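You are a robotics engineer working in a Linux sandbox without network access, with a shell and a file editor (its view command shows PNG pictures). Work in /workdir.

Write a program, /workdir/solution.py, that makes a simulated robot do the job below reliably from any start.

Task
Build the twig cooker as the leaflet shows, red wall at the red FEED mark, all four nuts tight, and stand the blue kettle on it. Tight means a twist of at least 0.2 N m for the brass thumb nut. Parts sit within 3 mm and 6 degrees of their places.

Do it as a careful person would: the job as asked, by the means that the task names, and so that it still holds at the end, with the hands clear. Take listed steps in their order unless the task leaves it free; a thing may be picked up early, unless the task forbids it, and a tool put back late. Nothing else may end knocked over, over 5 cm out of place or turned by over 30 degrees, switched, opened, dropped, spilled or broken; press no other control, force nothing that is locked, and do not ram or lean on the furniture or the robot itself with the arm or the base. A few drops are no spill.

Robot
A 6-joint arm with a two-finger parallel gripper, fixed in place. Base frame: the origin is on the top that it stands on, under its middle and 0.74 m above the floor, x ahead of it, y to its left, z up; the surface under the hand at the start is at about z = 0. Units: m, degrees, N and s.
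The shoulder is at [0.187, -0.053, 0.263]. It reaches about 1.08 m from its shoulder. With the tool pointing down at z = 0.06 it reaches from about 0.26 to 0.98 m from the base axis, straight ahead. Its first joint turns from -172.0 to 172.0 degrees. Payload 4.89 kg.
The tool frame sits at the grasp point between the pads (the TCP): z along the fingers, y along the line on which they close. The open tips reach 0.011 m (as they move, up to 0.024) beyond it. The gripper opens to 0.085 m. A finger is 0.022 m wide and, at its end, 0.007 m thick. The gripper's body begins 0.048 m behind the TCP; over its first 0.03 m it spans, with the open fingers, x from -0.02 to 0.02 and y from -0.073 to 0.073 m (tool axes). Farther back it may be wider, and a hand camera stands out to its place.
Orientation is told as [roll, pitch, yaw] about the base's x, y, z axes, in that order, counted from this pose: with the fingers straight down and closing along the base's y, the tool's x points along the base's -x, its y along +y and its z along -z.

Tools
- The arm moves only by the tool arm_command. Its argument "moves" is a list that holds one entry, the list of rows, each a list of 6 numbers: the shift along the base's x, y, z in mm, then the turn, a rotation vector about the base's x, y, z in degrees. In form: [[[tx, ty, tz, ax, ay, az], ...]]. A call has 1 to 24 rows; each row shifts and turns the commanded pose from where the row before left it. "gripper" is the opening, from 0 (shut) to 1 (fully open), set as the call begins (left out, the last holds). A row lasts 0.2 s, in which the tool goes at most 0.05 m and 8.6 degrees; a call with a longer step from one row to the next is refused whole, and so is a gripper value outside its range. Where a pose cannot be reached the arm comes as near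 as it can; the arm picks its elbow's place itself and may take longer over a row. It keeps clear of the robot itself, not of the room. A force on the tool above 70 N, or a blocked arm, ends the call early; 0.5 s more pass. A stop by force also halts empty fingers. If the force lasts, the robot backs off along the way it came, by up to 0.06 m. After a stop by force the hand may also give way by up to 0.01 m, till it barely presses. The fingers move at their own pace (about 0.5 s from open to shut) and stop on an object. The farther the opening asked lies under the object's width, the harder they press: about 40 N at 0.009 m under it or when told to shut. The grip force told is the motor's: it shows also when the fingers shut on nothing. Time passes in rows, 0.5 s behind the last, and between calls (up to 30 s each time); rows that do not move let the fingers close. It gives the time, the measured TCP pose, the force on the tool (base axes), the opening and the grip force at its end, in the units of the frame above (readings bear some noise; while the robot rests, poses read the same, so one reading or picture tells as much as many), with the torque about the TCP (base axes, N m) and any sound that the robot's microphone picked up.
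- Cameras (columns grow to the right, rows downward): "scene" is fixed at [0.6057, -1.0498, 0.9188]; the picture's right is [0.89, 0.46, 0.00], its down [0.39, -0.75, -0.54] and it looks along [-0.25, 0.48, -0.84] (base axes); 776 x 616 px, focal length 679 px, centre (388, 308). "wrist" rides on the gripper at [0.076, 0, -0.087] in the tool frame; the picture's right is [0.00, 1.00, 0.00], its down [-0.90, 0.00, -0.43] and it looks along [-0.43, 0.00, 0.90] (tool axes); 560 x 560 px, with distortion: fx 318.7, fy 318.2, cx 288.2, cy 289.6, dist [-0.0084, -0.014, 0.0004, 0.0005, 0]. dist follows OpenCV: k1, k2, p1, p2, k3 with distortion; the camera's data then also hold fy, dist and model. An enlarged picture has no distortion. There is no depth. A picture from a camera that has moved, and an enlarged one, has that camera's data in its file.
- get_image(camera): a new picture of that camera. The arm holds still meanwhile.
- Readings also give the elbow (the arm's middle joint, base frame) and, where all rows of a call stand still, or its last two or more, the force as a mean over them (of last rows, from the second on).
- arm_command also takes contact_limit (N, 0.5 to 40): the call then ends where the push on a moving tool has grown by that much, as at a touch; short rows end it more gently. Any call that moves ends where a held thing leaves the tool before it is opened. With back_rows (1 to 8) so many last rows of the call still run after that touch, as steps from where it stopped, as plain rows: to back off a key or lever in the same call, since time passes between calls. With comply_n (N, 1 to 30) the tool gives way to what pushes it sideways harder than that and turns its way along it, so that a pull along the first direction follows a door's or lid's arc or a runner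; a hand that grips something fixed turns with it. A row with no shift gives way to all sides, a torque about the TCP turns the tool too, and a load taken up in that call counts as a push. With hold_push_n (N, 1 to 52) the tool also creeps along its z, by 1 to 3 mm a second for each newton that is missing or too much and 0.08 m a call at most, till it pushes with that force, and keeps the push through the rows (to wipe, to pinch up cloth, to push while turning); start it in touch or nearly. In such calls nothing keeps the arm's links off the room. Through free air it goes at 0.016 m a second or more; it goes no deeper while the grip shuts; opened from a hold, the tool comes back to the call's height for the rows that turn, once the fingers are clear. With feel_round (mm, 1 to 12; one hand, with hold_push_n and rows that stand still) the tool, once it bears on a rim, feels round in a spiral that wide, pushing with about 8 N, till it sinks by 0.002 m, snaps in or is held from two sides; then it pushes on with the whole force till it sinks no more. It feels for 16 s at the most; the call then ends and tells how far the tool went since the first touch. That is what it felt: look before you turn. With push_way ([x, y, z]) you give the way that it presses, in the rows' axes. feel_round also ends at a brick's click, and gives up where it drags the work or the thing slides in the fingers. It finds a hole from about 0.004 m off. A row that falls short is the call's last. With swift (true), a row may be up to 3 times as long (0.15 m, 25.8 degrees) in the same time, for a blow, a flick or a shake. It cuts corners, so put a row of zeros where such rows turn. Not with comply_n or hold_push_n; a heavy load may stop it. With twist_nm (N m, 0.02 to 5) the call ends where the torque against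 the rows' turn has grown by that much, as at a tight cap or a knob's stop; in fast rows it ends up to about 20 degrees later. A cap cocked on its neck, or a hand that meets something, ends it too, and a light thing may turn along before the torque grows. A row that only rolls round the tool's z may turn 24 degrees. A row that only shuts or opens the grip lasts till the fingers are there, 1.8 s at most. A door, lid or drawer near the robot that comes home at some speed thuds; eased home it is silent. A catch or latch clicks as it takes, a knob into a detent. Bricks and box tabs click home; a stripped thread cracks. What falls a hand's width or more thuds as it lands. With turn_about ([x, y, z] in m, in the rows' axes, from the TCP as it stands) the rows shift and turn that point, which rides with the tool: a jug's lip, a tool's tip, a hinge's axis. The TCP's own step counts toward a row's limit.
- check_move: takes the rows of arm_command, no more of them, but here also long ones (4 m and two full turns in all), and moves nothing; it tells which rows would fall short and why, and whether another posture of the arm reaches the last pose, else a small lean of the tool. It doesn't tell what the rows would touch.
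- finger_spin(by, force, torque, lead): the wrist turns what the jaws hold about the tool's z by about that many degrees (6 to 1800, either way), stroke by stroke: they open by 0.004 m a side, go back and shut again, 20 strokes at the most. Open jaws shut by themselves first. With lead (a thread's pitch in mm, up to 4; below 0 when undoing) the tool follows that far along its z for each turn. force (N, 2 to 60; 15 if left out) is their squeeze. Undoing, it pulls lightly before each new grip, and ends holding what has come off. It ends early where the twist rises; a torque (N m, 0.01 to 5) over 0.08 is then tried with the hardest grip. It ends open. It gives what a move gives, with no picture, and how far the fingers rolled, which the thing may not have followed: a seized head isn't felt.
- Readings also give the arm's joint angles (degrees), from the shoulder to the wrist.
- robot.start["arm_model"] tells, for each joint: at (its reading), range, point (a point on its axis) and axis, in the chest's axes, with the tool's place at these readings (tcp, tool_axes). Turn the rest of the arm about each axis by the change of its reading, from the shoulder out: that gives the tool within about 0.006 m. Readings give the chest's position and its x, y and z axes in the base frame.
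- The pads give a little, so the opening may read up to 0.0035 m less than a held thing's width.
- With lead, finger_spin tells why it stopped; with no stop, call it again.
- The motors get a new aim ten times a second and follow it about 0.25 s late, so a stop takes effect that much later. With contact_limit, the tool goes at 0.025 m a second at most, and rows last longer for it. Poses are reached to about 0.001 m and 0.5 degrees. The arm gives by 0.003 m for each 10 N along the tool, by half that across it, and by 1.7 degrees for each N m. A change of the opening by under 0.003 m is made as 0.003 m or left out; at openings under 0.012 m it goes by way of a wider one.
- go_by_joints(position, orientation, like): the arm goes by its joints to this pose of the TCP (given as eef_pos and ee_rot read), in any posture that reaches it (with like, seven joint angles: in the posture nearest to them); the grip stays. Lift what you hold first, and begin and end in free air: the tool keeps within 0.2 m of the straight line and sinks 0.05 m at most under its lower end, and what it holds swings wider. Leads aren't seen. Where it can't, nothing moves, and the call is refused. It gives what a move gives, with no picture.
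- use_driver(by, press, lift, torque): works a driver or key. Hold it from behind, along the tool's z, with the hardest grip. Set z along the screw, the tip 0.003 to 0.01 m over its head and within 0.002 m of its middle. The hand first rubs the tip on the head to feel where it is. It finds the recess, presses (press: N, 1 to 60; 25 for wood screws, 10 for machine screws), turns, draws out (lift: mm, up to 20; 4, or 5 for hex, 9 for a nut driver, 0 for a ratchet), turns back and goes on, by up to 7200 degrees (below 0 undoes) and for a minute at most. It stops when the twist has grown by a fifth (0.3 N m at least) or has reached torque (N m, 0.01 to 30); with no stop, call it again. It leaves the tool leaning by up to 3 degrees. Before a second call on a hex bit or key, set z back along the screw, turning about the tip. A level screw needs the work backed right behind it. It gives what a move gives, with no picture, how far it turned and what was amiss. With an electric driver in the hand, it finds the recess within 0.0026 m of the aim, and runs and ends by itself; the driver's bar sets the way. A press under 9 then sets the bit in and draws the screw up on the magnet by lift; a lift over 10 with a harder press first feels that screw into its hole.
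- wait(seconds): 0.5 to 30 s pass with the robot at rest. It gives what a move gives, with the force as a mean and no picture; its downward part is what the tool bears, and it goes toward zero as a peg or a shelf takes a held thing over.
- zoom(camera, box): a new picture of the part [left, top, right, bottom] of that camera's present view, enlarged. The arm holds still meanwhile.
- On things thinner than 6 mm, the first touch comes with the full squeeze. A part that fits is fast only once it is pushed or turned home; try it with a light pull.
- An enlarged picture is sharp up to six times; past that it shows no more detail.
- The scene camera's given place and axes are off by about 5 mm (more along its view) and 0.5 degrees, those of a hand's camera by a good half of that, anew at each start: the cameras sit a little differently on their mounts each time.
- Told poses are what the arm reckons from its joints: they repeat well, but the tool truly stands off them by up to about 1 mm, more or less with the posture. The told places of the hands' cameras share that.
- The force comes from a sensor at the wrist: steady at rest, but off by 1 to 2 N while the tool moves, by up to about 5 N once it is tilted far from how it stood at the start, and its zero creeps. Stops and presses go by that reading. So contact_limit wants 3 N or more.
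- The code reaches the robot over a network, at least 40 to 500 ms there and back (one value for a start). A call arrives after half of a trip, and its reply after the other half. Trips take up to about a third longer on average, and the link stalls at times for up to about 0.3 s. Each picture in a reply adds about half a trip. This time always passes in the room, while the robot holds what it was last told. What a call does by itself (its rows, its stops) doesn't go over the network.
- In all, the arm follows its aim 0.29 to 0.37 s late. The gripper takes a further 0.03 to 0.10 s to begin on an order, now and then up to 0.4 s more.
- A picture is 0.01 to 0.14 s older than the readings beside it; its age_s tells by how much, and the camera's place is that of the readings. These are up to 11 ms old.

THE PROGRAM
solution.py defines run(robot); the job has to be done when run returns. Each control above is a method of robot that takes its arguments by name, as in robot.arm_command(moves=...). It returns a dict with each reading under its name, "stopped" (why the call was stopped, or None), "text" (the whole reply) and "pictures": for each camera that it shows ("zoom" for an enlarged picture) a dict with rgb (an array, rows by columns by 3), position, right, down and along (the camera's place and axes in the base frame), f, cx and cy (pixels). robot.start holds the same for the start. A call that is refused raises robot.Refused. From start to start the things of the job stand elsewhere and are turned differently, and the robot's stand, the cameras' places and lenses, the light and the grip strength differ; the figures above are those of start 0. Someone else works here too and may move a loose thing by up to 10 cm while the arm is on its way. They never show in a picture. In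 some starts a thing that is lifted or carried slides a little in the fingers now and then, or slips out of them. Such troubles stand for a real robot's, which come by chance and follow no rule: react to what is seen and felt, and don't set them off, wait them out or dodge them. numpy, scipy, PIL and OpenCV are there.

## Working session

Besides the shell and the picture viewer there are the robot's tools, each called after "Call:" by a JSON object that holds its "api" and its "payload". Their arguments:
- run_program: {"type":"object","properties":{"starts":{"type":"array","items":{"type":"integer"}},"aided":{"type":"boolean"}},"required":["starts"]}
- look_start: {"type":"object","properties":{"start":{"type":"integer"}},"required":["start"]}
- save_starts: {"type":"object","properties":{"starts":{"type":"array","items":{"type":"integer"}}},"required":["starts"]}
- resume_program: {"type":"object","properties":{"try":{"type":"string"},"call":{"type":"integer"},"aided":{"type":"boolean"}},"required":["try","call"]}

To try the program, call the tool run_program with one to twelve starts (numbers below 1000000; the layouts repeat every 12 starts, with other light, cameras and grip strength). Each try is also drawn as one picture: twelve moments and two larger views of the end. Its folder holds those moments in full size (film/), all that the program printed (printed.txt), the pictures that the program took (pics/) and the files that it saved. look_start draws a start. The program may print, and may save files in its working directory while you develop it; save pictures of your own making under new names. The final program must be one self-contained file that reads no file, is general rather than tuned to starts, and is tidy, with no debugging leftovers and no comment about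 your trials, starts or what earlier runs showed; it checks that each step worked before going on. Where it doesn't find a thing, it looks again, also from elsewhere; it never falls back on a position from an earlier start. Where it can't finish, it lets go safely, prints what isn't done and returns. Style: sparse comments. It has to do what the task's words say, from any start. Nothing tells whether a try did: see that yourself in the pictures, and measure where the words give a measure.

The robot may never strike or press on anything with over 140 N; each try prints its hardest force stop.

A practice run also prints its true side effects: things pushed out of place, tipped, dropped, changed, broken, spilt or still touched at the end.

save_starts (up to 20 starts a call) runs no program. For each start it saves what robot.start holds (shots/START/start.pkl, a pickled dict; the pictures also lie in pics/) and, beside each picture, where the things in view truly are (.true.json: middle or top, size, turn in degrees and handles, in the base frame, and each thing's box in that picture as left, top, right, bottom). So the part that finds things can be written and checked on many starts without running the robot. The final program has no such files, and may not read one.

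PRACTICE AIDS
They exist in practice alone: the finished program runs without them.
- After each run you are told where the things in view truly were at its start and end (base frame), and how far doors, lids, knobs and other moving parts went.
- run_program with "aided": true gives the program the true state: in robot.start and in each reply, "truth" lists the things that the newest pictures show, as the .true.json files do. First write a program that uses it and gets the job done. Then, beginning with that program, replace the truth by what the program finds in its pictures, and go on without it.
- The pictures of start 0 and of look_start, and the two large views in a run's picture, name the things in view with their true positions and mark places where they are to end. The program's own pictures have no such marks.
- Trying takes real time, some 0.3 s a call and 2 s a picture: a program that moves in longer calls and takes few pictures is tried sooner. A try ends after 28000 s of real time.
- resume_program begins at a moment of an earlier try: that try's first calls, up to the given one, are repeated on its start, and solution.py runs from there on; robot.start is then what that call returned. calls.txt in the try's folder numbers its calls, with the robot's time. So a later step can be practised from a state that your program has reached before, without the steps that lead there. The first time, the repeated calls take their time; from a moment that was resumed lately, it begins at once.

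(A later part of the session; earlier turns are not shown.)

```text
[6] (np.float64(-63.39878415250252), np.float64(0.43655715305033793), np.float64(-105.40652671502377)) (464.53 -329.59 208.08 | 180.00 20.00 -138.88)
[7] send 7 {} [ 0.4633 -0.3296  0.2089] F [-2.   0.5  0.4] w 0.0853 stop None
[8] (np.float64(-48.468952205056624), np.float64(0.464849769200237), np.float64(0.4120007565648219)) (512.26 -308.53 195.57 | 180.00 0.00 131.12)
[9] send 17 {} [ 0.5137 -0.3081  0.1959] F [-0.5 -0.3  0.5] w 0.0853 stop None
[10] (np.float64(-34.48203878426545), np.float64(0.4999276806934948), np.float64(105.28101438778438)) (539.58 -264.08 208.08 | 180.00 20.00 41.12)
[11] send 17 {} [ 0.5391 -0.2634  0.2092] F [ 1.3 -0.5  0.8] w 0.0853 stop None
[12] (np.float64(-61.63030121586024), np.float64(0.4068021191667278), np.float64(107.82128490680316)) (446.47 -307.76 266.24 | 180.00 -15.00 11.12)
[13] send 11 {} [ 0.4461 -0.3076  0.2658] F [-1.2 -0.2  0.2] w 0.0853 stop None
[14] (503.83 -298.24 0.79 | 0.00 -0.02 8.33) 0.9723145071982281 (1.24 2.76 3.73 | -0.17 0.08 -0.24)
[14] (503.79 -298.43 0.64 | 0.01 -0.02 8.36) 0.9
[14] (503.92 -298.19 0.86 | 0.00 -0.02 8.29) 0.9727891156462585
[14] (503.62 -298.18 0.90 | 0.01 -0.02 8.33) 0.9738562091503268
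[14] (503.83 -298.34 0.85 | 0.01 -0.02 8.34) 0.9866666666666667
[14] (503.80 -298.07 0.74 | 0.01 -0.02 8.34) 1.0
[14] (503.96 -298.32 0.63 | 0.00 -0.02 8.34) 0.9802631578947368
[14] (np.float64(-28.451819517970335), np.float64(0.7089408270282741), np.float64(112.44111922158675)) (829.12 -254.66 362.28 | 166.94 -7.44 40.22)
[15] send 1 {} [ 0.446  -0.3072  0.3001] F [-0.9 -0.5  0. ] w 0.0853 stop None
[16] send 14 {} [ 0.8299 -0.2555  0.362 ] F [-0.9 -1.3  0.2] w 0.0853 stop None
[17] (np.float64(-38.04980863080997), np.float64(0.6953414766250934), np.float64(111.8059206757064)) (694.99 -326.83 369.88 | 180.00 0.00 30.14)
[18] send 7 {} [ 0.6946 -0.3273  0.37  ] F [0.1 0.1 0.7] w 0.0853 stop None
[19] (np.float64(-63.32030192552296), np.float64(0.5284118145765286), np.float64(108.54711702632977)) (402.87 -383.89 369.76 | 180.00 0.00 8.13)
[20] send 11 {} [ 0.4028 -0.3839  0.3705] F [0.5 0.  0.1] w 0.0853 stop None
[21] (np.float64(-92.71593593705468), np.float64(0.4795819102763015), np.float64(106.82829754949478)) (173.51 -435.16 369.66 | 180.00 0.00 -19.54)
[22] send 9 {} [ 0.173  -0.435   0.3697] F [-0.3  0.3  0.5] w 0.0853 stop None
[23] fit hearth (503.83 -298.24 0.79 | 0.00 -0.02 8.33) None shot 9
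[23] 43.2

start 3: the program ran to its end; ended at 49 s after 23 calls; force stops 0; side effects: none; picture: runs/008_start3/film.png
truly, at the start (base frame, m): cooker hearth middle [0.554, 0.098, 0.065], turned 46.0 degrees; grooved post middle [0.329, -0.225, 0.062], turned 49.0 degrees; grooved post middle [0.362, -0.187, 0.062], turned 49.0 degrees; grooved post middle [0.276, -0.179, 0.062], turned 49.0 degrees; grooved post middle [0.309, -0.141, 0.062], turned 49.0 degrees; feed wall middle [0.419, -0.069, 0.06], turned 37.0 degrees; vented wall middle [0.389, -0.029, 0.06], turned 37.0 degrees; vented wall middle [0.359, 0.011, 0.06], turned 37.0 degrees; vented wall middle [0.329, 0.051, 0.06], turned 37.0 degrees; ash pan middle [0.821, 0.165, 0.012], turned 49.0 degrees; fire grate middle [0.872, 0.337, 0.014], turned 20.0 degrees; top plate middle [0.66, 0.303, 0.01], turned 48.0 degrees; pot bar middle [0.48, -0.15, 0.022], turned 37.0 degrees; pot bar middle [0.45, -0.11, 0.022], turned 37.0 degrees; blue billy kettle middle [0.728, 0.49, 0.06], turned 135.0 degrees; brass thumb nut middle [0.606, -0.088, 0.009], turned 35.0 degrees
truly, at the end (base frame, m): cooker hearth middle [0.554, 0.098, 0.065], turned 46.0 degrees; grooved post middle [0.329, -0.225, 0.062], turned 49.0 degrees; grooved post middle [0.362, -0.187, 0.062], turned 49.0 degrees; grooved post middle [0.276, -0.179, 0.062], turned 49.0 degrees; grooved post middle [0.309, -0.141, 0.062], turned 49.0 degrees; feed wall middle [0.419, -0.069, 0.06], turned 37.0 degrees; vented wall middle [0.389, -0.029, 0.06], turned 37.0 degrees; vented wall middle [0.359, 0.011, 0.06], turned 37.0 degrees; vented wall middle [0.329, 0.051, 0.06], turned 37.0 degrees; ash pan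 middle [0.821, 0.165, 0.012], turned 49.0 degrees; fire grate middle [0.872, 0.337, 0.014], turned 20.0 degrees; top plate middle [0.66, 0.303, 0.01], turned 48.0 degrees; pot bar middle [0.48, -0.15, 0.022], turned 37.0 degrees; pot bar middle [0.45, -0.11, 0.022], turned 37.0 degrees; blue billy kettle middle [0.728, 0.49, 0.06], turned 135.0 degrees; brass thumb nut middle [0.606, -0.088, 0.009], turned 35.0 degrees
 0.00 71.83)
[5] send 17 {} [0.5492 0.0996 0.2438] F [0.3 0.3 0.3] w 0.0853 stop None
[6] (np.float64(11.19710899746271), np.float64(0.470039100892972), np.float64(105.2427729883301)) (552.45 152.34 208.08 | 180.00 20.00 86.83)
[7] send 7 {} [0.5519 0.1522 0.2075] F [-0.4  0.3 -0.3] w 0.0853 stop None
[8] (np.float64(-3.6836425987237074), np.float64(0.43424707318016), np.float64(-0.5180662319645072)) (565.19 101.75 195.57 | 180.00 0.00 176.83)
[9] send 17 {} [0.5651 0.1012 0.1962] F [-0.2  0.3  0. ] w 0.0853 stop None
[10] (np.float64(-19.628147304583415), np.float64(0.40807814120950375), np.float64(-107.45668182079653)) (546.95 52.88 208.08 | 180.00 20.00 -93.17)
[11] send 17 {} [0.5474 0.053  0.2076] F [ 0.5 -0.3  0.5] w 0.0853 stop None
[12] (np.float64(9.530643807356581), np.float64(0.43071689329833307), np.float64(-107.87594100994458)) (524.12 153.16 266.24 | 180.00 -15.00 -63.17)
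[13] send 11 {} [0.5241 0.153  0.2664] F [-0.7  0.6 -0.6] w 0.0853 stop None
[14] (545.90 104.65 0.52 | 0.05 0.10 46.65) 0.9578246392896781 (2.19 1.22 2.42 | 0.45 -0.13 -0.13)
[14] (545.82 104.43 0.35 | 0.05 0.10 46.69) 0.9256756756756757
[14] (545.97 104.71 0.56 | 0.05 0.10 46.67) 0.9866666666666667
[14] (545.83 104.64 0.71 | 0.05 0.11 46.65) 0.9933774834437086
[14] (545.93 104.77 0.39 | 0.05 0.10 46.66) 0.9932885906040269
[14] (545.99 104.63 0.62 | 0.05 0.10 46.69) 0.9337748344370861
[14] (545.75 104.55 0.26 | 0.05 0.11 46.63) 0.9407894736842105
[14] (np.float64(11.632981717301256), np.float64(0.8062111096174742), np.float64(-56.02311475147097)) (843.31 298.07 368.82 | -180.00 0.00 -112.34)
[15] send 1 {} [0.5242 0.1524 0.3004] F [-0.6  1.1 -1. ] w 0.0853 stop None
[16] send 13 {} [0.8435 0.2978 0.3684] F [0.  0.2 0. ] w 0.0853 stop None
[17] (np.float64(-0.07472365349480392), np.float64(0.6262208214773027), np.float64(-59.593887470922006)) (680.64 133.19 369.23 | 180.00 0.00 -120.48)
[18] send 9 {} [0.6801 0.1335 0.3696] F [0.3 0.2 0. ] w 0.0853 stop None
[19] (np.float64(-28.89810281691959), np.float64(0.4484941018476766), np.float64(-52.00071905582023)) (459.16 -67.27 369.77 | -180.00 0.00 -156.90)
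[20] send 11 {} [ 0.4593 -0.0672  0.3693] F [0.8 0.2 0.1] w 0.0853 stop None
[21] (np.float64(-66.59904701993356), np.float64(0.39816179475410113), np.float64(-58.07068400830311)) (298.68 -214.15 370.18 | 180.00 0.00 171.47)
[22] send 9 {} [ 0.2989 -0.2147  0.3699] F [0.4 0.2 0.1] w 0.0853 stop None
[23] fit hearth (545.90 104.65 0.52 | 0.05 0.10 46.65) None shot 9
[23] 47.5

start 4: the program ran to its end; ended at 38 s after 23 calls; force stops 0; side effects: none; picture: runs/008_start4/film.png
truly, at the start (base frame, m): cooker hearth middle [0.316, -0.539, 0.065], turned 83.0 degrees; grooved post middle [0.314, -0.902, 0.062], turned 100.0 degrees; grooved post middle [0.305, -0.852, 0.062], turned 100.0 degrees; grooved post middle [0.245, -0.914, 0.062], turned 100.0 degrees; grooved post middle [0.236, -0.865, 0.062], turned 100.0 degrees; feed wall middle [0.32, -0.722, 0.06], turned 85.0 degrees; vented wall middle [0.27, -0.718, 0.06], turned 85.0 degrees; vented wall middle [0.22, -0.714, 0.06], turned 85.0 degrees; vented wall middle [0.17, -0.71, 0.06], turned 85.0 degrees; ash pan middle [0.409, -0.331, 0.012], turned 91.0 degrees; fire grate middle [0.457, -0.166, 0.014], turned 82.0 degrees; top plate middle [0.226, -0.326, 0.01], turned 88.0 degrees; pot bar middle [0.42, -0.73, 0.022], turned 85.0 degrees; pot bar middle [0.371, -0.726, 0.022], turned 85.0 degrees; blue billy kettle middle [0.271, -0.122, 0.06], turned -170.0 degrees; brass thumb nut middle [0.483, -0.67, 0.009], turned 126.0 degrees
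truly, at the end (base frame, m): cooker hearth middle [0.316, -0.539, 0.065], turned 83.0 degrees; grooved post middle [0.314, -0.902, 0.062], turned 100.0 degrees; grooved post middle [0.305, -0.852, 0.062], turned 100.0 degrees; grooved post middle [0.245, -0.914, 0.062], turned 100.0 degrees; grooved post middle [0.236, -0.865, 0.062], turned 100.0 degrees; feed wall middle [0.32, -0.722, 0.06], turned 85.0 degrees; vented wall middle [0.27, -0.718, 0.06], turned 85.0 degrees; vented wall middle [0.22, -0.714, 0.06], turned 85.0 degrees; vented wall middle [0.17, -0.71, 0.06], turned 85.0 degrees; ash pan middle [0.409, -0.331, 0.012], turned 91.0 degrees; fire grate middle [0.457, -0.166, 0.014], turned 82.0 degrees; top plate middle [0.226, -0.326, 0.01], turned 88.0 degrees; pot bar middle [0.42, -0.73, 0.022], turned 85.0 degrees; pot bar middle [0.371, -0.726, 0.022], turned 85.0 degrees; blue billy kettle middle [0.271, -0.122, 0.06], turned -170.0 degrees; brass thumb nut middle [0.483, -0.67, 0.009], turned 126.0 degrees
  0.2443] F [0.  0.1 0.2] w 0.0852 stop None
[6] (np.float64(-91.73091278225611), np.float64(0.4884817277437045), np.float64(-102.30599012256157)) (258.75 -543.56 208.08 | 180.00 20.00 -170.15)
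[7] send 7 {} [ 0.2587 -0.5442  0.2086] F [ 1.1  0.1 -0.1] w 0.0852 stop None
[8] (np.float64(-78.33092042897603), np.float64(0.5198085188960082), np.float64(1.8154687431506298)) (310.49 -550.33 195.57 | 180.00 0.00 99.85)
[9] send 17 {} [ 0.3097 -0.5504  0.1955] F [-0.4  0.3  0.7] w 0.0852 stop None
[10] (np.float64(-65.69227863062602), np.float64(0.5537263438390004), np.float64(105.33927408198655)) (356.90 -526.51 208.08 | 180.00 20.00 9.85)
[11] send 17 {} [ 0.3574 -0.5263  0.2083] F [-1.7 -0.8 -0.6] w 0.0852 stop None
[12] (np.float64(-90.54437144440368), np.float64(0.4839182727842145), np.float64(94.76362489142282)) (251.41 -529.96 266.24 | 180.00 -15.00 -5.15)
[13] send 9 {} [ 0.2519 -0.5301  0.2663] F [0.5 0.2 0.3] w 0.0852 stop None
[14] (304.16 -537.46 0.50 | -0.02 -0.02 83.11) 0.9528619528619529 (-1.28 2.55 -3.84 | -0.15 0.00 -0.30)
[14] (304.21 -537.52 0.68 | -0.02 -0.02 83.11) 0.9671052631578947
[14] (304.18 -537.56 0.72 | -0.01 -0.02 83.08) 0.9659863945578231
[14] (303.78 -537.33 0.58 | -0.01 -0.02 83.11) 0.9256756756756757
[14] (304.13 -537.48 0.44 | -0.02 -0.02 83.10) 0.9710144927536232
[14] (304.13 -537.49 0.56 | -0.02 -0.02 83.11) 0.9025974025974026
[14] (304.24 -537.39 0.34 | -0.02 -0.02 83.15) 0.9473684210526315
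[14] (np.float64(-39.187407240431824), np.float64(0.4506992892549709), np.float64(90.95480700844423)) (443.53 -139.77 369.67 | 180.00 0.00 49.86)
[15] send 1 {} [ 0.252  -0.5299  0.3002] F [ 0.5 -0.2 -0.4] w 0.0852 stop None
[16] send 15 {} [ 0.4439 -0.1395  0.37  ] F [-0.3 -0.1 -0.5] w 0.0852 stop None
[17] (np.float64(-60.86221496297036), np.float64(0.5389191518981507), np.float64(94.25877955093921)) (425.85 -381.07 369.61 | 180.00 0.00 24.88)
[18] send 9 {} [ 0.4257 -0.3818  0.3699] F [ 0.1 -0.4 -0.5] w 0.0852 stop None
[19] (np.float64(-74.29983097867466), np.float64(0.7409584558511417), np.float64(97.64722845623056)) (393.00 -689.49 369.52 | 180.00 0.00 8.05)
[20] send 11 {} [ 0.3917 -0.6892  0.3693] F [ 0.5 -0.4  0.6] w 0.0852 stop None
[21] (np.float64(-80.7219574633176), np.float64(0.7684733485574126), np.float64(98.3170469065026)) (339.06 -830.28 359.41 | 165.49 -3.84 1.68)
[22] send 7 {} [ 0.3397 -0.8305  0.3604] F [-0.8  0.6 -0.1] w 0.0852 stop None
[23] fit hearth (304.16 -537.46 0.50 | -0.02 -0.02 83.11) None shot 9
[23] 38.1

start 5: the program ran to its end; ended at 42 s after 23 calls; force stops 0; side effects: none; picture: runs/008_start5/film.png
truly, at the start (base frame, m): cooker hearth middle [0.547, 0.148, 0.065], turned 40.0 degrees; grooved post middle [0.332, -0.212, 0.062], turned 34.0 degrees; grooved post middle [0.373, -0.184, 0.062], turned 34.0 degrees; grooved post middle [0.292, -0.154, 0.062], turned 34.0 degrees; grooved post middle [0.334, -0.126, 0.062], turned 34.0 degrees; feed wall middle [0.439, -0.052, 0.06], turned 44.0 degrees; vented wall middle [0.404, -0.016, 0.06], turned 44.0 degrees; vented wall middle [0.37, 0.02, 0.06], turned 44.0 degrees; vented wall middle [0.335, 0.056, 0.06], turned 44.0 degrees; ash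 pan middle [0.787, 0.158, 0.012], turned 49.0 degrees; fire grate middle [0.934, 0.323, 0.014], turned 55.0 degrees; top plate middle [0.698, 0.312, 0.01], turned 39.0 degrees; pot bar middle [0.508, -0.125, 0.022], turned 44.0 degrees; pot bar middle [0.474, -0.089, 0.022], turned 44.0 degrees; blue billy kettle middle [0.756, 0.505, 0.06], turned 128.0 degrees; brass thumb nut middle [0.636, 0.032, 0.009], turned 24.0 degrees
truly, at the end (base frame, m): cooker hearth middle [0.547, 0.148, 0.065], turned 40.0 degrees; grooved post middle [0.332, -0.212, 0.062], turned 34.0 degrees; grooved post middle [0.373, -0.184, 0.062], turned 34.0 degrees; grooved post middle [0.292, -0.154, 0.062], turned 34.0 degrees; grooved post middle [0.334, -0.126, 0.062], turned 34.0 degrees; feed wall middle [0.439, -0.052, 0.06], turned 44.0 degrees; vented wall middle [0.404, -0.016, 0.06], turned 44.0 degrees; vented wall middle [0.37, 0.02, 0.06], turned 44.0 degrees; vented wall middle [0.335, 0.056, 0.06], turned 44.0 degrees; ash pan middle [0.787, 0.158, 0.012], turned 49.0 degrees; fire grate middle [0.934, 0.323, 0.014], turned 55.0 degrees; top plate middle [0.698, 0.312, 0.01], turned 39.0 degrees; pot bar middle [0.508, -0.125, 0.022], turned 44.0 degrees; pot bar middle [0.474, -0.089, 0.022], turned 44.0 degrees; blue billy kettle middle [0.756, 0.505, 0.06], turned 128.0 degrees; brass thumb nut middle [0.636, 0.032, 0.009], turned 24.0 degrees
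{} [0.5387 0.1503 0.2432] F [ 0.4 -0.2 -0.1] w 0.0853 stop None
[6] (np.float64(17.189583995953527), np.float64(0.4723594410798309), np.float64(105.24592067598861)) (536.25 203.66 208.08 | 180.00 20.00 92.82)
[7] send 7 {} [0.536  0.2033 0.2084] F [ 0.1 -0.6 -0.4] w 0.0853 stop None
[8] (np.float64(2.382678946622252), np.float64(0.4366246805721135), np.float64(-0.4412377101183116)) (554.20 154.68 195.57 | -180.00 0.00 -177.18)
[9] send 17 {} [0.554  0.1558 0.1952] F [-0.8  0.6  0. ] w 0.0853 stop None
[10] (np.float64(-13.478029803306722), np.float64(0.41027712609773415), np.float64(-107.28753137587019)) (541.16 104.17 208.08 | 180.00 20.00 -87.18)
[11] send 17 {} [0.5414 0.1041 0.2086] F [ 0.4  0.5 -0.4] w 0.0853 stop None
[12] (np.float64(15.532499659558647), np.float64(0.43286703262701093), np.float64(-107.86322279558968)) (507.99 201.52 266.24 | 180.00 -15.00 -57.18)
[13] send 11 {} [0.5077 0.2011 0.2665] F [ 0.7  0.  -0.7] w 0.0853 stop None
[14] (539.76 156.22 0.04 | 0.06 0.05 39.89) 0.9442586399108138 (1.62 1.55 -1.18 | 0.00 -0.21 -0.10)
[14] (539.68 156.12 -0.17 | 0.06 0.05 39.89) 0.9523809523809523
[14] (539.72 156.44 0.11 | 0.06 0.05 39.90) 0.9727891156462585
[14] (539.84 156.10 0.18 | 0.06 0.05 39.90) 0.9801324503311258
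[14] (539.74 156.29 0.17 | 0.06 0.05 39.91) 0.9731543624161074
[14] (539.91 156.26 -0.02 | 0.06 0.05 39.91) 0.9006622516556292
[14] (539.65 156.15 -0.27 | 0.06 0.05 39.89) 0.9473684210526315
[14] (np.float64(9.438379511003694), np.float64(0.6897053995038006), np.float64(-103.10304337828838)) (803.00 274.23 356.10 | -165.00 0.00 -67.01)
[15] send 1 {} [0.5072 0.2011 0.3001] F [-0.3  0.2 -0.9] w 0.0853 stop None
[16] send 11 {} [0.8041 0.2745 0.3556] F [-0.6 -0.4 -1.7] w 0.0853 stop None
[17] (np.float64(2.5145540021983797), np.float64(0.657080510305262), np.float64(-104.74169039700878)) (710.92 162.71 368.88 | 180.00 0.00 -72.74)
[18] send 7 {} [0.7104 0.1627 0.3688] F [-0.1  0.1  0.6] w 0.0853 stop None
[19] (np.float64(-23.817132519139882), np.float64(0.44583321663194386), np.float64(-99.69963046008873)) (460.38 -30.26 369.15 | -180.00 0.00 -104.12)
[20] send 12 {} [ 0.4606 -0.03    0.3685] F [ 0.6  0.5 -0.3] w 0.0853 stop None
[21] (np.float64(-70.13269638885313), np.float64(0.36775670347610845), np.float64(-98.92708316182052)) (260.07 -159.37 369.35 | -180.00 0.00 -151.21)
[22] send 9 {} [ 0.26   -0.1588  0.3693] F [ 0.4  0.3 -0.7] w 0.0853 stop None
[23] fit hearth (539.76 156.22 0.04 | 0.06 0.05 39.89) None shot 9
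[23] 41.0

start 6: the program crashed; ended at 4 s after 2 calls; force stops 0; side effects: none; picture: runs/008_start6/film.png
truly, at the start (base frame, m): cooker hearth middle [0.324, -0.52, 0.065], turned 97.0 degrees; grooved post middle [0.37, -0.939, 0.062], turned 72.0 degrees; grooved post middle [0.385, -0.891, 0.062], turned 72.0 degrees; grooved post middle [0.303, -0.918, 0.062], turned 72.0 degrees; grooved post middle [0.318, -0.87, 0.062], turned 72.0 degrees; feed wall middle [0.398, -0.741, 0.06], turned 97.0 degrees; vented wall middle [0.349, -0.747, 0.06], turned 97.0 degrees; vented wall middle [0.299, -0.753, 0.06], turned 97.0 degrees; vented wall middle [0.249, -0.76, 0.06], turned 97.0 degrees; ash pan middle [0.462, -0.314, 0.012], turned 85.0 degrees; fire grate middle [0.416, -0.128, 0.014], turned 83.0 degrees; top plate middle [0.239, -0.307, 0.01], turned 107.0 degrees; pot bar middle [0.499, -0.729, 0.022], turned 97.0 degrees; pot bar middle [0.449, -0.735, 0.022], turned 97.0 degrees; blue billy kettle middle [0.24, -0.138, 0.06], turned 179.0 degrees; brass thumb nut middle [0.472, -0.601, 0.009], turned 88.0 degrees
truly, at the end (base frame, m): cooker hearth middle [0.324, -0.52, 0.065], turned 97.0 degrees; grooved post middle [0.37, -0.939, 0.062], turned 72.0 degrees; grooved post middle [0.385, -0.891, 0.062], turned 72.0 degrees; grooved post middle [0.303, -0.918, 0.062], turned 72.0 degrees; grooved post middle [0.318, -0.87, 0.062], turned 72.0 degrees; feed wall middle [0.398, -0.741, 0.06], turned 97.0 degrees; vented wall middle [0.349, -0.747, 0.06], turned 97.0 degrees; vented wall middle [0.299, -0.753, 0.06], turned 97.0 degrees; vented wall middle [0.249, -0.76, 0.06], turned 97.0 degrees; ash pan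 middle [0.462, -0.314, 0.012], turned 85.0 degrees; fire grate middle [0.416, -0.128, 0.014], turned 83.0 degrees; top plate middle [0.239, -0.307, 0.01], turned 107.0 degrees; pot bar middle [0.499, -0.729, 0.022], turned 97.0 degrees; pot bar middle [0.449, -0.735, 0.022], turned 97.0 degrees; blue billy kettle middle [0.24, -0.138, 0.06], turned 179.0 degrees; brass thumb nut middle [0.472, -0.601, 0.009], turned 88.0 degrees
[0] (np.float64(-77.09075656675883), np.float64(0.5518656903674888), np.float64(1.628587065892407)) (310.15 -491.60 360.52 | 180.00 0.00 101.28)
[1] send 5 {} [-0.1888 -0.7529  0.3799] F [0.2 0.  0. ] w 0.0851 stop None
[2]    >> arm_command out of reach, approached as far as the arm can: row 1 (row 1: the arm would meet the robot's body; short by 0.006 m and 1.0 degrees)
[2] send 19 {} [-0.1802 -0.7479  0.38  ] F [ 0.  -0.1  0.4] w 0.0851 stop None
Traceback (most recent call last):
  File "solution.py", line 529, in run
    try: main(robot)
         ~~~~^^^^^^^
  File "solution.py", line 541, in main
    arm.travel(T, .38 if not views else 0)
    ~~~~~~~~~~^^^^^^^^^^^^^^^^^^^^^^^^^^^^
  File "solution.py", line 475, in travel
    self.go(end, **options)
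    ~~~~~~~^^^^^^^^^^^^^^^^
  File "solution.py", line 468, in go
    raise Trouble(f'the arm did not get to {T[:3, 3].round(3)}: {stopped}')
<run_path>.Trouble: the arm did not get to [ 0.31  -0.492  0.38 ]: None

start 7: the program ran to its end; ended at 44 s after 23 calls; force stops 0; side effects: none; picture: runs/008_start7/film.png
truly, at the start (base frame, m): cooker hearth middle [0.323, -0.534, 0.065], turned 97.0 degrees; grooved post middle [0.426, -0.9, 0.062], turned 101.0 degrees; grooved post middle [0.416, -0.85, 0.062], turned 101.0 degrees; grooved post middle [0.357, -0.913, 0.062], turned 101.0 degrees; grooved post middle [0.347, -0.863, 0.062], turned 101.0 degrees; feed wall middle [0.378, -0.72, 0.06], turned 98.0 degrees; vented wall middle [0.329, -0.727, 0.06], turned 98.0 degrees; vented wall middle [0.279, -0.734, 0.06], turned 98.0 degrees; vented wall middle [0.23, -0.741, 0.06], turned 98.0 degrees; ash pan middle [0.441, -0.304, 0.012], turned 84.0 degrees; fire grate middle [0.46, -0.15, 0.014], turned 78.0 degrees; top plate middle [0.235, -0.319, 0.01], turned 79.0 degrees; pot bar middle [0.479, -0.706, 0.022], turned 98.0 degrees; pot bar middle [0.429, -0.713, 0.022], turned 98.0 degrees; blue billy kettle middle [0.299, -0.125, 0.06], turned -179.0 degrees; brass thumb nut middle [0.496, -0.612, 0.009], turned 85.0 degrees
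truly, at the end (base frame, m): cooker hearth middle [0.323, -0.534, 0.065], turned 97.0 degrees; grooved post middle [0.426, -0.9, 0.062], turned 101.0 degrees; grooved post middle [0.416, -0.85, 0.062], turned 101.0 degrees; grooved post middle [0.357, -0.913, 0.062], turned 101.0 degrees; grooved post middle [0.347, -0.863, 0.062], turned 101.0 degrees; feed wall middle [0.378, -0.72, 0.06], turned 98.0 degrees; vented wall middle [0.329, -0.727, 0.06], turned 98.0 degrees; vented wall middle [0.279, -0.734, 0.06], turned 98.0 degrees; vented wall middle [0.23, -0.741, 0.06], turned 98.0 degrees; ash pan middle [0.441, -0.304, 0.012], turned 84.0 degrees; fire grate middle [0.46, -0.15, 0.014], turned 78.0 degrees; top plate middle [0.235, -0.319, 0.01], turned 79.0 degrees; pot bar middle [0.479, -0.706, 0.022], turned 98.0 degrees; pot bar middle [0.429, -0.713, 0.022], turned 98.0 degrees; blue billy kettle middle [0.299, -0.125, 0.06], turned -179.0 degrees; brass thumb nut middle [0.496, -0.612, 0.009], turned 85.0 degrees
3224 -0.5404  0.2438] F [-0.1 -0.3  0.1] w 0.0851 stop None
[6] (np.float64(-90.559890261217), np.float64(0.4989067611667037), np.float64(-101.76219260376519)) (269.85 -551.45 208.08 | -180.00 20.00 -169.49)
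[7] send 7 {} [ 0.2695 -0.5514  0.2075] F [0.3 0.1 0. ] w 0.0851 stop None
[8] (np.float64(-77.42753194289536), np.float64(0.5307429031042795), np.float64(2.0614493635892033)) (321.65 -557.63 195.57 | 180.00 0.00 100.51)
[9] send 17 {} [ 0.3218 -0.5572  0.1963] F [-0.4 -0.3  0.2] w 0.0851 stop None
[10] (np.float64(-65.02513258200527), np.float64(0.5644477101863228), np.float64(105.34955235250695)) (367.80 -533.28 208.08 | 180.00 20.00 10.51)
[11] send 17 {} [ 0.3679 -0.5338  0.2082] F [-0.3 -0.3  0.2] w 0.0851 stop None
[12] (np.float64(-89.36637857300256), np.float64(0.4938567295279129), np.float64(95.30229602617993)) (262.35 -537.93 266.24 | 180.00 -15.00 -4.49)
[13] send 9 {} [ 0.2625 -0.5376  0.2665] F [ 0.2 -0.6 -0.3] w 0.0851 stop None
[14] (313.15 -536.44 -0.39 | 0.03 0.02 96.49) 0.9494949494949495 (0.09 -2.93 -5.34 | 0.01 -0.34 0.31)
[14] (313.15 -536.40 -0.26 | 0.03 0.02 96.50) 0.98
[14] (313.16 -536.44 -0.45 | 0.03 0.02 96.51) 0.9864864864864865
[14] (313.26 -536.43 -0.46 | 0.03 0.02 96.48) 0.9337748344370861
[14] (313.05 -536.41 -0.21 | 0.03 0.02 96.47) 0.9637681159420289
[14] (313.15 -536.36 -0.43 | 0.03 0.02 96.46) 0.8947368421052632
[14] (313.15 -536.54 -0.56 | 0.03 0.02 96.49) 0.9539473684210527
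[14] (np.float64(-46.148200252490724), np.float64(0.40633797635006763), np.float64(102.204691822103)) (371.84 -131.18 368.48 | 180.00 0.00 31.65)
[15] send 1 {} [ 0.2623 -0.5383  0.2998] F [ 0.4 -0.4 -0.1] w 0.0851 stop None
[16] send 15 {} [ 0.3716 -0.1302  0.3681] F [ 0.2 -0.5 -0.2] w 0.0851 stop None
[17] (np.float64(-62.76952431188298), np.float64(0.5218080629667526), np.float64(108.37269690670631)) (403.00 -373.68 368.56 | 180.00 0.00 8.86)
[18] send 10 {} [ 0.403  -0.3745  0.3696] F [-0.1 -0.3  0.2] w 0.0851 stop None
[19] (np.float64(-70.89335241722259), np.float64(0.7511352149229024), np.float64(112.48228037854473)) (437.30 -679.78 368.66 | 180.00 0.00 -3.38)
[20] send 11 {} [ 0.4366 -0.6793  0.3683] F [-0.2 -0.3  0.4] w 0.0851 stop None
[21] (np.float64(-74.99317639552625), np.float64(0.7919103205042143), np.float64(113.26517835461384)) (427.01 -822.18 361.05 | 166.94 -7.44 -7.17)
[22] send 7 {} [ 0.4275 -0.8223  0.3606] F [ 0.  -0.7 -0.2] w 0.0851 stop None
[23] fit hearth (313.15 -536.44 -0.39 | 0.03 0.02 96.49) None shot 9
[23] 43.8

start 8: the program ran to its end; ended at 48 s after 23 calls; force stops 0; side effects: none; picture: runs/008_start8/film.png
truly, at the start (base frame, m): cooker hearth middle [0.296, -0.52, 0.065], turned 77.0 degrees; grooved post middle [0.38, -0.939, 0.062], turned 69.0 degrees; grooved post middle [0.398, -0.893, 0.062], turned 69.0 degrees; grooved post middle [0.314, -0.914, 0.062], turned 69.0 degrees; grooved post middle [0.332, -0.867, 0.062], turned 69.0 degrees; feed wall middle [0.379, -0.745, 0.06], turned 99.0 degrees; vented wall middle [0.33, -0.753, 0.06], turned 99.0 degrees; vented wall middle [0.28, -0.761, 0.06], turned 99.0 degrees; vented wall middle [0.231, -0.769, 0.06], turned 99.0 degrees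; ash pan middle [0.43, -0.321, 0.012], turned 75.0 degrees; fire grate middle [0.419, -0.12, 0.014], turned 103.0 degrees; top plate middle [0.237, -0.3, 0.01], turned 75.0 degrees; pot bar middle [0.479, -0.728, 0.022], turned 99.0 degrees; pot bar middle [0.43, -0.736, 0.022], turned 99.0 degrees; blue billy kettle middle [0.212, -0.092, 0.06], turned -166.0 degrees; brass thumb nut middle [0.499, -0.631, 0.009], turned 87.0 degrees
truly, at the end (base frame, m): cooker hearth middle [0.296, -0.52, 0.065], turned 77.0 degrees; grooved post middle [0.38, -0.939, 0.062], turned 69.0 degrees; grooved post middle [0.398, -0.893, 0.062], turned 69.0 degrees; grooved post middle [0.314, -0.914, 0.062], turned 69.0 degrees; grooved post middle [0.332, -0.867, 0.062], turned 69.0 degrees; feed wall middle [0.379, -0.745, 0.06], turned 99.0 degrees; vented wall middle [0.33, -0.753, 0.06], turned 99.0 degrees; vented wall middle [0.28, -0.761, 0.06], turned 99.0 degrees; vented wall middle [0.231, -0.769, 0.06], turned 99.0 degrees; ash pan middle [0.43, -0.321, 0.012], turned 75.0 degrees; fire grate middle [0.419, -0.12, 0.014], turned 103.0 degrees; top plate middle [0.237, -0.3, 0.01], turned 75.0 degrees; pot bar middle [0.479, -0.728, 0.022], turned 99.0 degrees; pot bar middle [0.43, -0.736, 0.022], turned 99.0 degrees; blue billy kettle middle [0.212, -0.092, 0.06], turned -166.0 degrees; brass thumb nut middle [0.499, -0.631, 0.009], turned 87.0 degrees
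5161  0.2442] F [ 0.3 -0.6  0.2] w 0.0853 stop None
[6] (np.float64(-93.3930870823083), np.float64(0.46764678163678636), np.float64(-103.46575196783706)) (244.01 -524.75 208.08 | -180.00 20.00 -170.71)
[7] send 7 {} [ 0.2448 -0.5241  0.2093] F [ 0.5  0.  -0.4] w 0.0853 stop None
[8] (np.float64(-79.42159629757997), np.float64(0.49786431578109575), np.float64(1.2907661222319726)) (295.68 -532.03 195.57 | 180.00 0.00 99.29)
[9] send 17 {} [ 0.2956 -0.5319  0.1944] F [ 0.3  0.1 -0.2] w 0.0853 stop None
[10] (np.float64(-66.27896095064827), np.float64(0.5322270514604795), np.float64(105.31741609887814)) (342.33 -508.68 208.08 | 180.00 20.00 9.29)
[11] send 17 {} [ 0.3418 -0.5083  0.2087] F [-0.1 -1.  -0.1] w 0.0853 stop None
[12] (np.float64(-92.22607566732265), np.float64(0.46413368779316905), np.float64(93.60895011653741)) (236.80 -511.08 266.24 | 180.00 -15.00 -5.71)
[13] send 9 {} [ 0.2374 -0.5107  0.2665] F [ 0.2  0.4 -0.9] w 0.0853 stop None
[14] (285.96 -518.71 0.10 | 0.02 0.17 77.35) 0.9640852974186308 (-4.04 2.38 0.29 | -0.08 -0.16 -0.01)
[14] (285.94 -518.73 0.20 | 0.02 0.17 77.34) 0.959731543624161
[14] (285.96 -518.87 0.17 | 0.02 0.17 77.33) 0.9523809523809523
[14] (286.00 -518.60 -0.08 | 0.02 0.17 77.35) 0.9933333333333333
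[14] (285.99 -518.68 0.11 | 0.02 0.17 77.34) 0.9866666666666667
[14] (286.13 -518.46 0.71 | 0.02 0.17 77.35) 0.9305555555555556
[14] (286.01 -518.82 -0.18 | 0.01 0.17 77.34) 0.9539473684210527
[14] (np.float64(-36.93157012008129), np.float64(0.45922831246275275), np.float64(91.45737420577815)) (460.90 -133.71 368.00 | 180.00 0.00 51.61)
[15] send 1 {} [ 0.2375 -0.5106  0.3001] F [ 1.1  0.3 -0.5] w 0.0853 stop None
[16] send 15 {} [ 0.4613 -0.1341  0.3675] F [ 0.1 -0.4 -0.2] w 0.0853 stop None
[17] (np.float64(-60.79770375306306), np.float64(0.5304821780862927), np.float64(94.04565111114036)) (421.24 -371.65 368.68 | 180.00 0.00 25.16)
[18] send 9 {} [ 0.4216 -0.3718  0.368 ] F [-0.2  0.4  0. ] w 0.0853 stop None
[19] (np.float64(-76.59964325564488), np.float64(0.7176357944829148), np.float64(97.38339261835502)) (358.91 -676.44 369.56 | 180.00 0.00 6.02)
[20] send 11 {} [ 0.3579 -0.6766  0.3701] F [ 0.5  0.1 -0.1] w 0.0853 stop None
[21] (np.float64(-84.07559741775852), np.float64(0.738993949334623), np.float64(98.03844928280367)) (286.95 -812.70 360.19 | 165.49 -3.84 -1.38)
[22] send 7 {} [ 0.2873 -0.8128  0.3602] F [ 0.4 -0.4 -0.6] w 0.0853 stop None
[23] fit hearth (285.96 -518.71 0.10 | 0.02 0.17 77.35) None shot 9
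[23] 47.1

start 9: the program ran to its end; ended at 39 s after 23 calls; force stops 0; side effects: none; picture: runs/008_start9/film.png
truly, at the start (base frame, m): cooker hearth middle [0.289, -0.531, 0.065], turned 104.0 degrees; grooved post middle [0.281, -0.898, 0.062], turned 99.0 degrees; grooved post middle [0.273, -0.849, 0.062], turned 99.0 degrees; grooved post middle [0.212, -0.909, 0.062], turned 99.0 degrees; grooved post middle [0.204, -0.86, 0.062], turned 99.0 degrees; feed wall middle [0.345, -0.735, 0.06], turned 83.0 degrees; vented wall middle [0.295, -0.728, 0.06], turned 83.0 degrees; vented wall middle [0.246, -0.722, 0.06], turned 83.0 degrees; vented wall middle [0.196, -0.715, 0.06], turned 83.0 degrees; ash pan middle [0.4, -0.316, 0.012], turned 90.0 degrees; fire grate middle [0.435, -0.122, 0.014], turned 79.0 degrees; top plate middle [0.227, -0.301, 0.01], turned 73.0 degrees; pot bar middle [0.445, -0.748, 0.022], turned 83.0 degrees; pot bar middle [0.395, -0.741, 0.022], turned 83.0 degrees; blue billy kettle middle [0.231, -0.085, 0.06], turned 153.0 degrees; brass thumb nut middle [0.469, -0.635, 0.009], turned 87.0 degrees
truly, at the end (base frame, m): cooker hearth middle [0.289, -0.531, 0.065], turned 104.0 degrees; grooved post middle [0.281, -0.898, 0.062], turned 99.0 degrees; grooved post middle [0.273, -0.849, 0.062], turned 99.0 degrees; grooved post middle [0.212, -0.909, 0.062], turned 99.0 degrees; grooved post middle [0.204, -0.86, 0.062], turned 99.0 degrees; feed wall middle [0.345, -0.735, 0.06], turned 83.0 degrees; vented wall middle [0.295, -0.728, 0.06], turned 83.0 degrees; vented wall middle [0.246, -0.722, 0.06], turned 83.0 degrees; vented wall middle [0.196, -0.715, 0.06], turned 83.0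 degrees; ash pan middle [0.4, -0.316, 0.012], turned 90.0 degrees; fire grate middle [0.435, -0.122, 0.014], turned 79.0 degrees; top plate middle [0.227, -0.301, 0.01], turned 73.0 degrees; pot bar middle [0.445, -0.748, 0.022], turned 83.0 degrees; pot bar middle [0.395, -0.741, 0.022], turned 83.0 degrees; blue billy kettle middle [0.231, -0.085, 0.06], turned 153.0 degrees; brass thumb nut middle [0.469, -0.635, 0.009], turned 87.0 degrees
 F [-0.5 -0.1  0.4] w 0.0853 stop None
[6] (np.float64(-94.51958312454346), np.float64(0.4790153104112248), np.float64(-102.82032011123776)) (232.80 -541.58 208.08 | 180.00 20.00 -172.45)
[7] send 7 {} [ 0.2326 -0.5418  0.2077] F [-0.3 -1.8  0.4] w 0.0853 stop None
[8] (np.float64(-80.86626000349571), np.float64(0.5098540092225277), np.float64(1.582797246270493)) (284.22 -550.42 195.57 | 180.00 0.00 97.55)
[9] send 17 {} [ 0.2842 -0.5502  0.195 ] F [-0.8 -0.1  0.1] w 0.0853 stop None
[10] (np.float64(-68.00414054263082), np.float64(0.543970732808417), np.float64(105.32957024826828)) (331.56 -528.49 208.08 | 180.00 20.00 7.55)
[11] send 17 {} [ 0.332  -0.5271  0.2078] F [-0.3  0.8 -1.1] w 0.0853 stop None
[12] (np.float64(-93.34091379009278), np.float64(0.47491556146528857), np.float64(94.2525404461319)) (226.00 -527.69 266.24 | 180.00 -15.00 -7.45)
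[13] send 9 {} [ 0.2268 -0.5284  0.2666] F [ 0.2 -1.3  0. ] w 0.0853 stop None
[14] (276.75 -533.20 -0.18 | 0.01 -0.12 103.92) 0.9492833517089305 (-1.75 0.90 0.72 | 0.02 0.00 -0.23)
[14] (276.71 -533.17 -0.04 | 0.01 -0.12 103.89) 0.9736842105263158
[14] (276.73 -533.01 -0.55 | 0.01 -0.12 103.89) 0.9668874172185431
[14] (276.79 -533.22 -0.08 | 0.01 -0.12 103.93) 0.9470198675496688
[14] (276.71 -533.28 -0.12 | 0.01 -0.12 103.94) 0.9666666666666667
[14] (276.80 -533.21 -0.13 | 0.02 -0.12 103.93) 0.9006622516556292
[14] (276.78 -533.20 -0.32 | 0.01 -0.12 103.91) 0.9539473684210527
[14] (np.float64(-60.74227899467124), np.float64(0.3712397436559422), np.float64(96.60680692845081)) (288.10 -133.00 369.65 | 180.00 0.00 22.65)
[15] send 1 {} [ 0.2267 -0.5284  0.2999] F [ 0.5 -1.1 -0.3] w 0.0853 stop None
[16] send 14 {} [ 0.2874 -0.1331  0.37  ] F [-0.2 -0.2  0. ] w 0.0853 stop None
[17] (np.float64(-68.61859654766327), np.float64(0.4849378086444301), np.float64(92.53779287105458)) (344.30 -358.59 369.16 | 180.00 0.00 18.84)
[18] send 9 {} [ 0.3444 -0.3588  0.3688] F [-0.5  0.1  0.4] w 0.0853 stop None
[19] (np.float64(-71.69413120876287), np.float64(0.7230914935167728), np.float64(97.45273195029662)) (417.79 -654.87 368.52 | 180.00 0.00 10.85)
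[20] send 11 {} [ 0.4179 -0.6545  0.369 ] F [-0.9  0.   0.4] w 0.0853 stop None
[21] (np.float64(-73.89401143393145), np.float64(0.7684111864179968), np.float64(98.32152456832384)) (435.93 -791.74 357.98 | 165.49 -3.84 8.51)
[22] send 6 {} [ 0.4356 -0.7921  0.3577] F [0.4 0.1 0.1] w 0.0853 stop None
[23] fit hearth (276.75 -533.20 -0.18 | 0.01 -0.12 103.92) None shot 9
[23] 38.5

start 10: the program ran to its end; ended at 43 s after 23 calls; force stops 0; side effects: none; picture: runs/008_start10/film.png
truly, at the start (base frame, m): cooker hearth middle [0.293, -0.542, 0.065], turned 85.0 degrees; grooved post middle [0.319, -0.915, 0.062], turned 97.0 degrees; grooved post middle [0.313, -0.866, 0.062], turned 97.0 degrees; grooved post middle [0.25, -0.924, 0.062], turned 97.0 degrees; grooved post middle [0.243, -0.875, 0.062], turned 97.0 degrees; feed wall middle [0.361, -0.732, 0.06], turned 103.0 degrees; vented wall middle [0.312, -0.743, 0.06], turned 103.0 degrees; vented wall middle [0.263, -0.754, 0.06], turned 103.0 degrees; vented wall middle [0.215, -0.765, 0.06], turned 103.0 degrees; ash pan middle [0.42, -0.311, 0.012], turned 102.0 degrees; fire grate middle [0.456, -0.132, 0.014], turned 76.0 degrees; top plate middle [0.246, -0.288, 0.01], turned 95.0 degrees; pot bar middle [0.46, -0.71, 0.022], turned 103.0 degrees; pot bar middle [0.411, -0.721, 0.022], turned 103.0 degrees; blue billy kettle middle [0.198, -0.089, 0.06], turned -158.0 degrees; brass thumb nut middle [0.46, -0.611, 0.009], turned 82.0 degrees
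truly, at the end (base frame, m): cooker hearth middle [0.293, -0.542, 0.065], turned 85.0 degrees; grooved post middle [0.319, -0.915, 0.062], turned 97.0 degrees; grooved post middle [0.313, -0.866, 0.062], turned 97.0 degrees; grooved post middle [0.25, -0.924, 0.062], turned 97.0 degrees; grooved post middle [0.243, -0.875, 0.062], turned 97.0 degrees; feed wall middle [0.361, -0.732, 0.06], turned 103.0 degrees; vented wall middle [0.312, -0.743, 0.06], turned 103.0 degrees; vented wall middle [0.263, -0.754, 0.06], turned 103.0 degrees; vented wall middle [0.215, -0.765, 0.06], turned 103.0 degrees; ash pan middle [0.42, -0.311, 0.012], turned 102.0 degrees; fire grate middle [0.456, -0.132, 0.014], turned 76.0 degrees; top plate middle [0.246, -0.288, 0.01], turned 95.0 degrees; pot bar middle [0.46, -0.71, 0.022], turned 103.0 degrees; pot bar middle [0.411, -0.721, 0.022], turned 103.0 degrees; blue billy kettle middle [0.198, -0.089, 0.06], turned -158.0 degrees; brass thumb nut middle [0.46, -0.611, 0.009], turned 82.0 degrees
.2888 -0.5409  0.2453] F [-0.3 -0.5  0.4] w 0.0853 stop None
[6] (np.float64(-94.07703418735294), np.float64(0.486514911902898), np.float64(-102.41119734495814)) (236.47 -548.96 208.08 | -180.00 20.00 -172.39)
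[7] send 7 {} [ 0.2359 -0.5488  0.208 ] F [0.4 0.1 1.7] w 0.0853 stop None
[8] (np.float64(-80.62523805256278), np.float64(0.5177423630654715), np.float64(1.7678774537435022)) (287.90 -557.75 195.57 | -180.00 0.00 97.61)
[9] send 17 {} [ 0.2873 -0.5585  0.195 ] F [-0.7  0.   0.1] w 0.0853 stop None
[10] (np.float64(-67.94088688099438), np.float64(0.5517010777845264), np.float64(105.33728778040143)) (335.21 -535.77 208.08 | 180.00 20.00 7.61)
[11] send 17 {} [ 0.3356 -0.5358  0.2075] F [-0.5 -0.8 -0.7] w 0.0853 stop None
[12] (np.float64(-92.89200147111853), np.float64(0.48204603361869947), np.float64(94.6592089139905)) (229.66 -535.08 266.24 | 180.00 -15.00 -7.39)
[13] send 9 {} [ 0.2294 -0.5351  0.2663] F [0.1 0.3 1. ] w 0.0853 stop None
[14] (281.25 -540.36 0.39 | 0.08 -0.02 85.04) 0.9621380846325167 (-1.52 -0.91 2.48 | 0.15 0.20 -0.21)
[14] (281.15 -540.28 0.42 | 0.07 -0.02 85.04) 0.9671052631578947
[14] (281.27 -540.41 0.26 | 0.08 -0.02 85.04) 0.9727891156462585
[14] (281.56 -540.43 0.16 | 0.07 -0.02 85.06) 0.9411764705882353
[14] (281.36 -540.31 0.35 | 0.07 -0.02 85.03) 0.9716312056737588
[14] (281.34 -540.30 0.70 | 0.08 -0.02 85.07) 0.9607843137254902
[14] (281.21 -540.49 0.34 | 0.08 -0.01 85.04) 0.9605263157894737
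[14] (np.float64(-42.704756662859495), np.float64(0.4297891185257077), np.float64(89.69169297625736)) (409.26 -139.99 369.45 | 180.00 0.00 47.60)
[15] send 1 {} [ 0.2295 -0.5353  0.3009] F [0.3 0.1 0.3] w 0.0853 stop None
[16] send 15 {} [ 0.4091 -0.1402  0.3687] F [-0.4 -0.1  0.2] w 0.0853 stop None
[17] (np.float64(-63.67416427387914), np.float64(0.5252987892379865), np.float64(93.88521527610571)) (398.80 -382.58 369.38 | 180.00 0.00 22.44)
[18] send 9 {} [ 0.3985 -0.3831  0.3697] F [0.  0.5 0.4] w 0.0853 stop None
[19] (np.float64(-75.62988006693782), np.float64(0.7357250300658973), np.float64(97.5910815011124)) (375.47 -691.40 369.29 | 180.00 0.00 6.78)
[20] send 11 {} [ 0.3756 -0.6908  0.3695] F [-0.2  0.1  0.2] w 0.0853 stop None
[21] (np.float64(-81.33104002710719), np.float64(0.7675299604821861), np.float64(98.30942623906157)) (330.08 -832.28 359.17 | 165.49 -3.84 1.08)
[22] send 7 {} [ 0.33   -0.833   0.3588] F [-0.7  0.1 -0.3] w 0.0853 stop None
[23] fit hearth (281.25 -540.36 0.39 | 0.08 -0.02 85.04) None shot 9
[23] 42.2

start 11: the program ran to its end; ended at 37 s after 23 calls; force stops 0; side effects: none; picture: runs/008_start11/film.png
truly, at the start (base frame, m): cooker hearth middle [0.305, -0.512, 0.065], turned 115.0 degrees; grooved post middle [0.371, -0.902, 0.062], turned 117.0 degrees; grooved post middle [0.348, -0.857, 0.062], turned 117.0 degrees; grooved post middle [0.308, -0.934, 0.062], turned 117.0 degrees; grooved post middle [0.286, -0.889, 0.062], turned 117.0 degrees; feed wall middle [0.343, -0.736, 0.06], turned 94.0 degrees; vented wall middle [0.293, -0.74, 0.06], turned 94.0 degrees; vented wall middle [0.244, -0.744, 0.06], turned 94.0 degrees; vented wall middle [0.194, -0.748, 0.06], turned 94.0 degrees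; ash pan middle [0.44, -0.315, 0.012], turned 90.0 degrees; fire grate middle [0.456, -0.174, 0.014], turned 81.0 degrees; top plate middle [0.255, -0.282, 0.01], turned 96.0 degrees; pot bar middle [0.444, -0.728, 0.022], turned 94.0 degrees; pot bar middle [0.394, -0.732, 0.022], turned 94.0 degrees; blue billy kettle middle [0.214, -0.095, 0.06], turned 160.0 degrees; brass thumb nut middle [0.494, -0.617, 0.009], turned 97.0 degrees
truly, at the end (base frame, m): cooker hearth middle [0.305, -0.512, 0.065], turned 115.0 degrees; grooved post middle [0.371, -0.902, 0.062], turned 117.0 degrees; grooved post middle [0.348, -0.857, 0.062], turned 117.0 degrees; grooved post middle [0.308, -0.934, 0.062], turned 117.0 degrees; grooved post middle [0.286, -0.889, 0.062], turned 117.0 degrees; feed wall middle [0.343, -0.736, 0.06], turned 94.0 degrees; vented wall middle [0.293, -0.74, 0.06], turned 94.0 degrees; vented wall middle [0.244, -0.744, 0.06], turned 94.0 degrees; vented wall middle [0.194, -0.748, 0.06], turned 94.0 degrees; ash pan middle [0.44, -0.315, 0.012], turned 90.0 degrees; fire grate middle [0.456, -0.174, 0.014], turned 81.0 degrees; top plate middle [0.255, -0.282, 0.01], turned 96.0 degrees; pot bar middle [0.444, -0.728, 0.022], turned 94.0 degrees; pot bar middle [0.394, -0.732, 0.022], turned 94.0 degrees; blue billy kettle middle [0.214, -0.095, 0.06], turned 160.0 degrees; brass thumb nut middle [0.494, -0.617, 0.009], turned 97.0 degrees
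34] F [0.6 0.4 0.4] w 0.0853 stop None
[6] (np.float64(-92.99266690657632), np.float64(0.46599665717237954), np.float64(-103.56208920947087)) (247.75 -521.51 208.08 | 180.00 20.00 -170.22)
[7] send 7 {} [ 0.2482 -0.5213  0.2079] F [-0.2  0.1  0.8] w 0.0853 stop None
[8] (np.float64(-78.97366201533148), np.float64(0.496120654636402), np.float64(1.2471708413490372)) (299.47 -528.34 195.57 | 180.00 0.00 99.78)
[9] send 17 {} [ 0.2991 -0.527   0.1949] F [-0.2  1.2  0.4] w 0.0853 stop None
[10] (np.float64(-65.78914810147909), np.float64(0.5305197648218988), np.float64(105.31560412149037)) (345.92 -504.59 208.08 | 180.00 20.00 9.78)
[11] send 17 {} [ 0.3455 -0.5054  0.2079] F [ 0.4  1.4 -0.1] w 0.0853 stop None
[12] (np.float64(-91.82756682236331), np.float64(0.462571576719093), np.float64(93.5126728683329)) (240.42 -507.89 266.24 | 180.00 -15.00 -5.22)
[13] send 9 {} [ 0.241  -0.5074  0.2666] F [-0.2  0.5  0.9] w 0.0853 stop None
[14] (295.75 -516.36 0.09 | -0.04 -0.04 115.30) 0.9655555555555555 (-0.82 1.83 0.29 | 0.15 0.18 -0.05)
[14] (295.76 -516.30 0.13 | -0.04 -0.04 115.32) 0.9539473684210527
[14] (295.71 -516.38 0.28 | -0.04 -0.04 115.28) 0.9801324503311258
[14] (295.68 -516.41 0.24 | -0.04 -0.04 115.29) 0.961038961038961
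[14] (295.75 -516.33 0.02 | -0.04 -0.04 115.30) 0.9782608695652174
[14] (295.71 -516.43 -0.02 | -0.04 -0.04 115.30) 0.9673202614379085
[14] (295.75 -516.27 -0.19 | -0.04 -0.04 115.31) 0.9473684210526315
[14] (np.float64(-61.99697350824692), np.float64(0.42726629828658796), np.float64(89.79428528860157)) (295.49 -193.56 354.37 | -165.49 3.84 29.21)
[15] send 1 {} [ 0.2408 -0.5077  0.2998] F [-0.3  0.8  0.6] w 0.0853 stop None
[16] send 12 {} [ 0.2953 -0.1927  0.3549] F [ 0.7  0.9 -0.4] w 0.0853 stop None
[17] (np.float64(-69.37826020226483), np.float64(0.46779288333485447), np.float64(91.81382879537901)) (330.62 -338.67 369.29 | 180.00 0.00 18.81)
[18] send 7 {} [ 0.331  -0.3395  0.3696] F [0.9 0.8 0.1] w 0.0853 stop None
[19] (np.float64(-67.432457662177), np.float64(0.7097746007554454), np.float64(97.29254573103196)) (459.51 -612.12 369.07 | 180.00 0.00 15.27)
[20] send 11 {} [ 0.4601 -0.6124  0.3678] F [0.3 1.  0. ] w 0.0853 stop None
[21] (np.float64(-67.94647419451397), np.float64(0.7574575840942985), np.float64(98.21899165239529)) (511.43 -737.05 358.85 | 165.49 -3.84 14.56)
[22] send 6 {} [ 0.5113 -0.7371  0.3588] F [-0.5  0.4  0.7] w 0.0853 stop None
[23] fit hearth (295.75 -516.36 0.09 | -0.04 -0.04 115.30) None shot 9
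[23] 37.2
```

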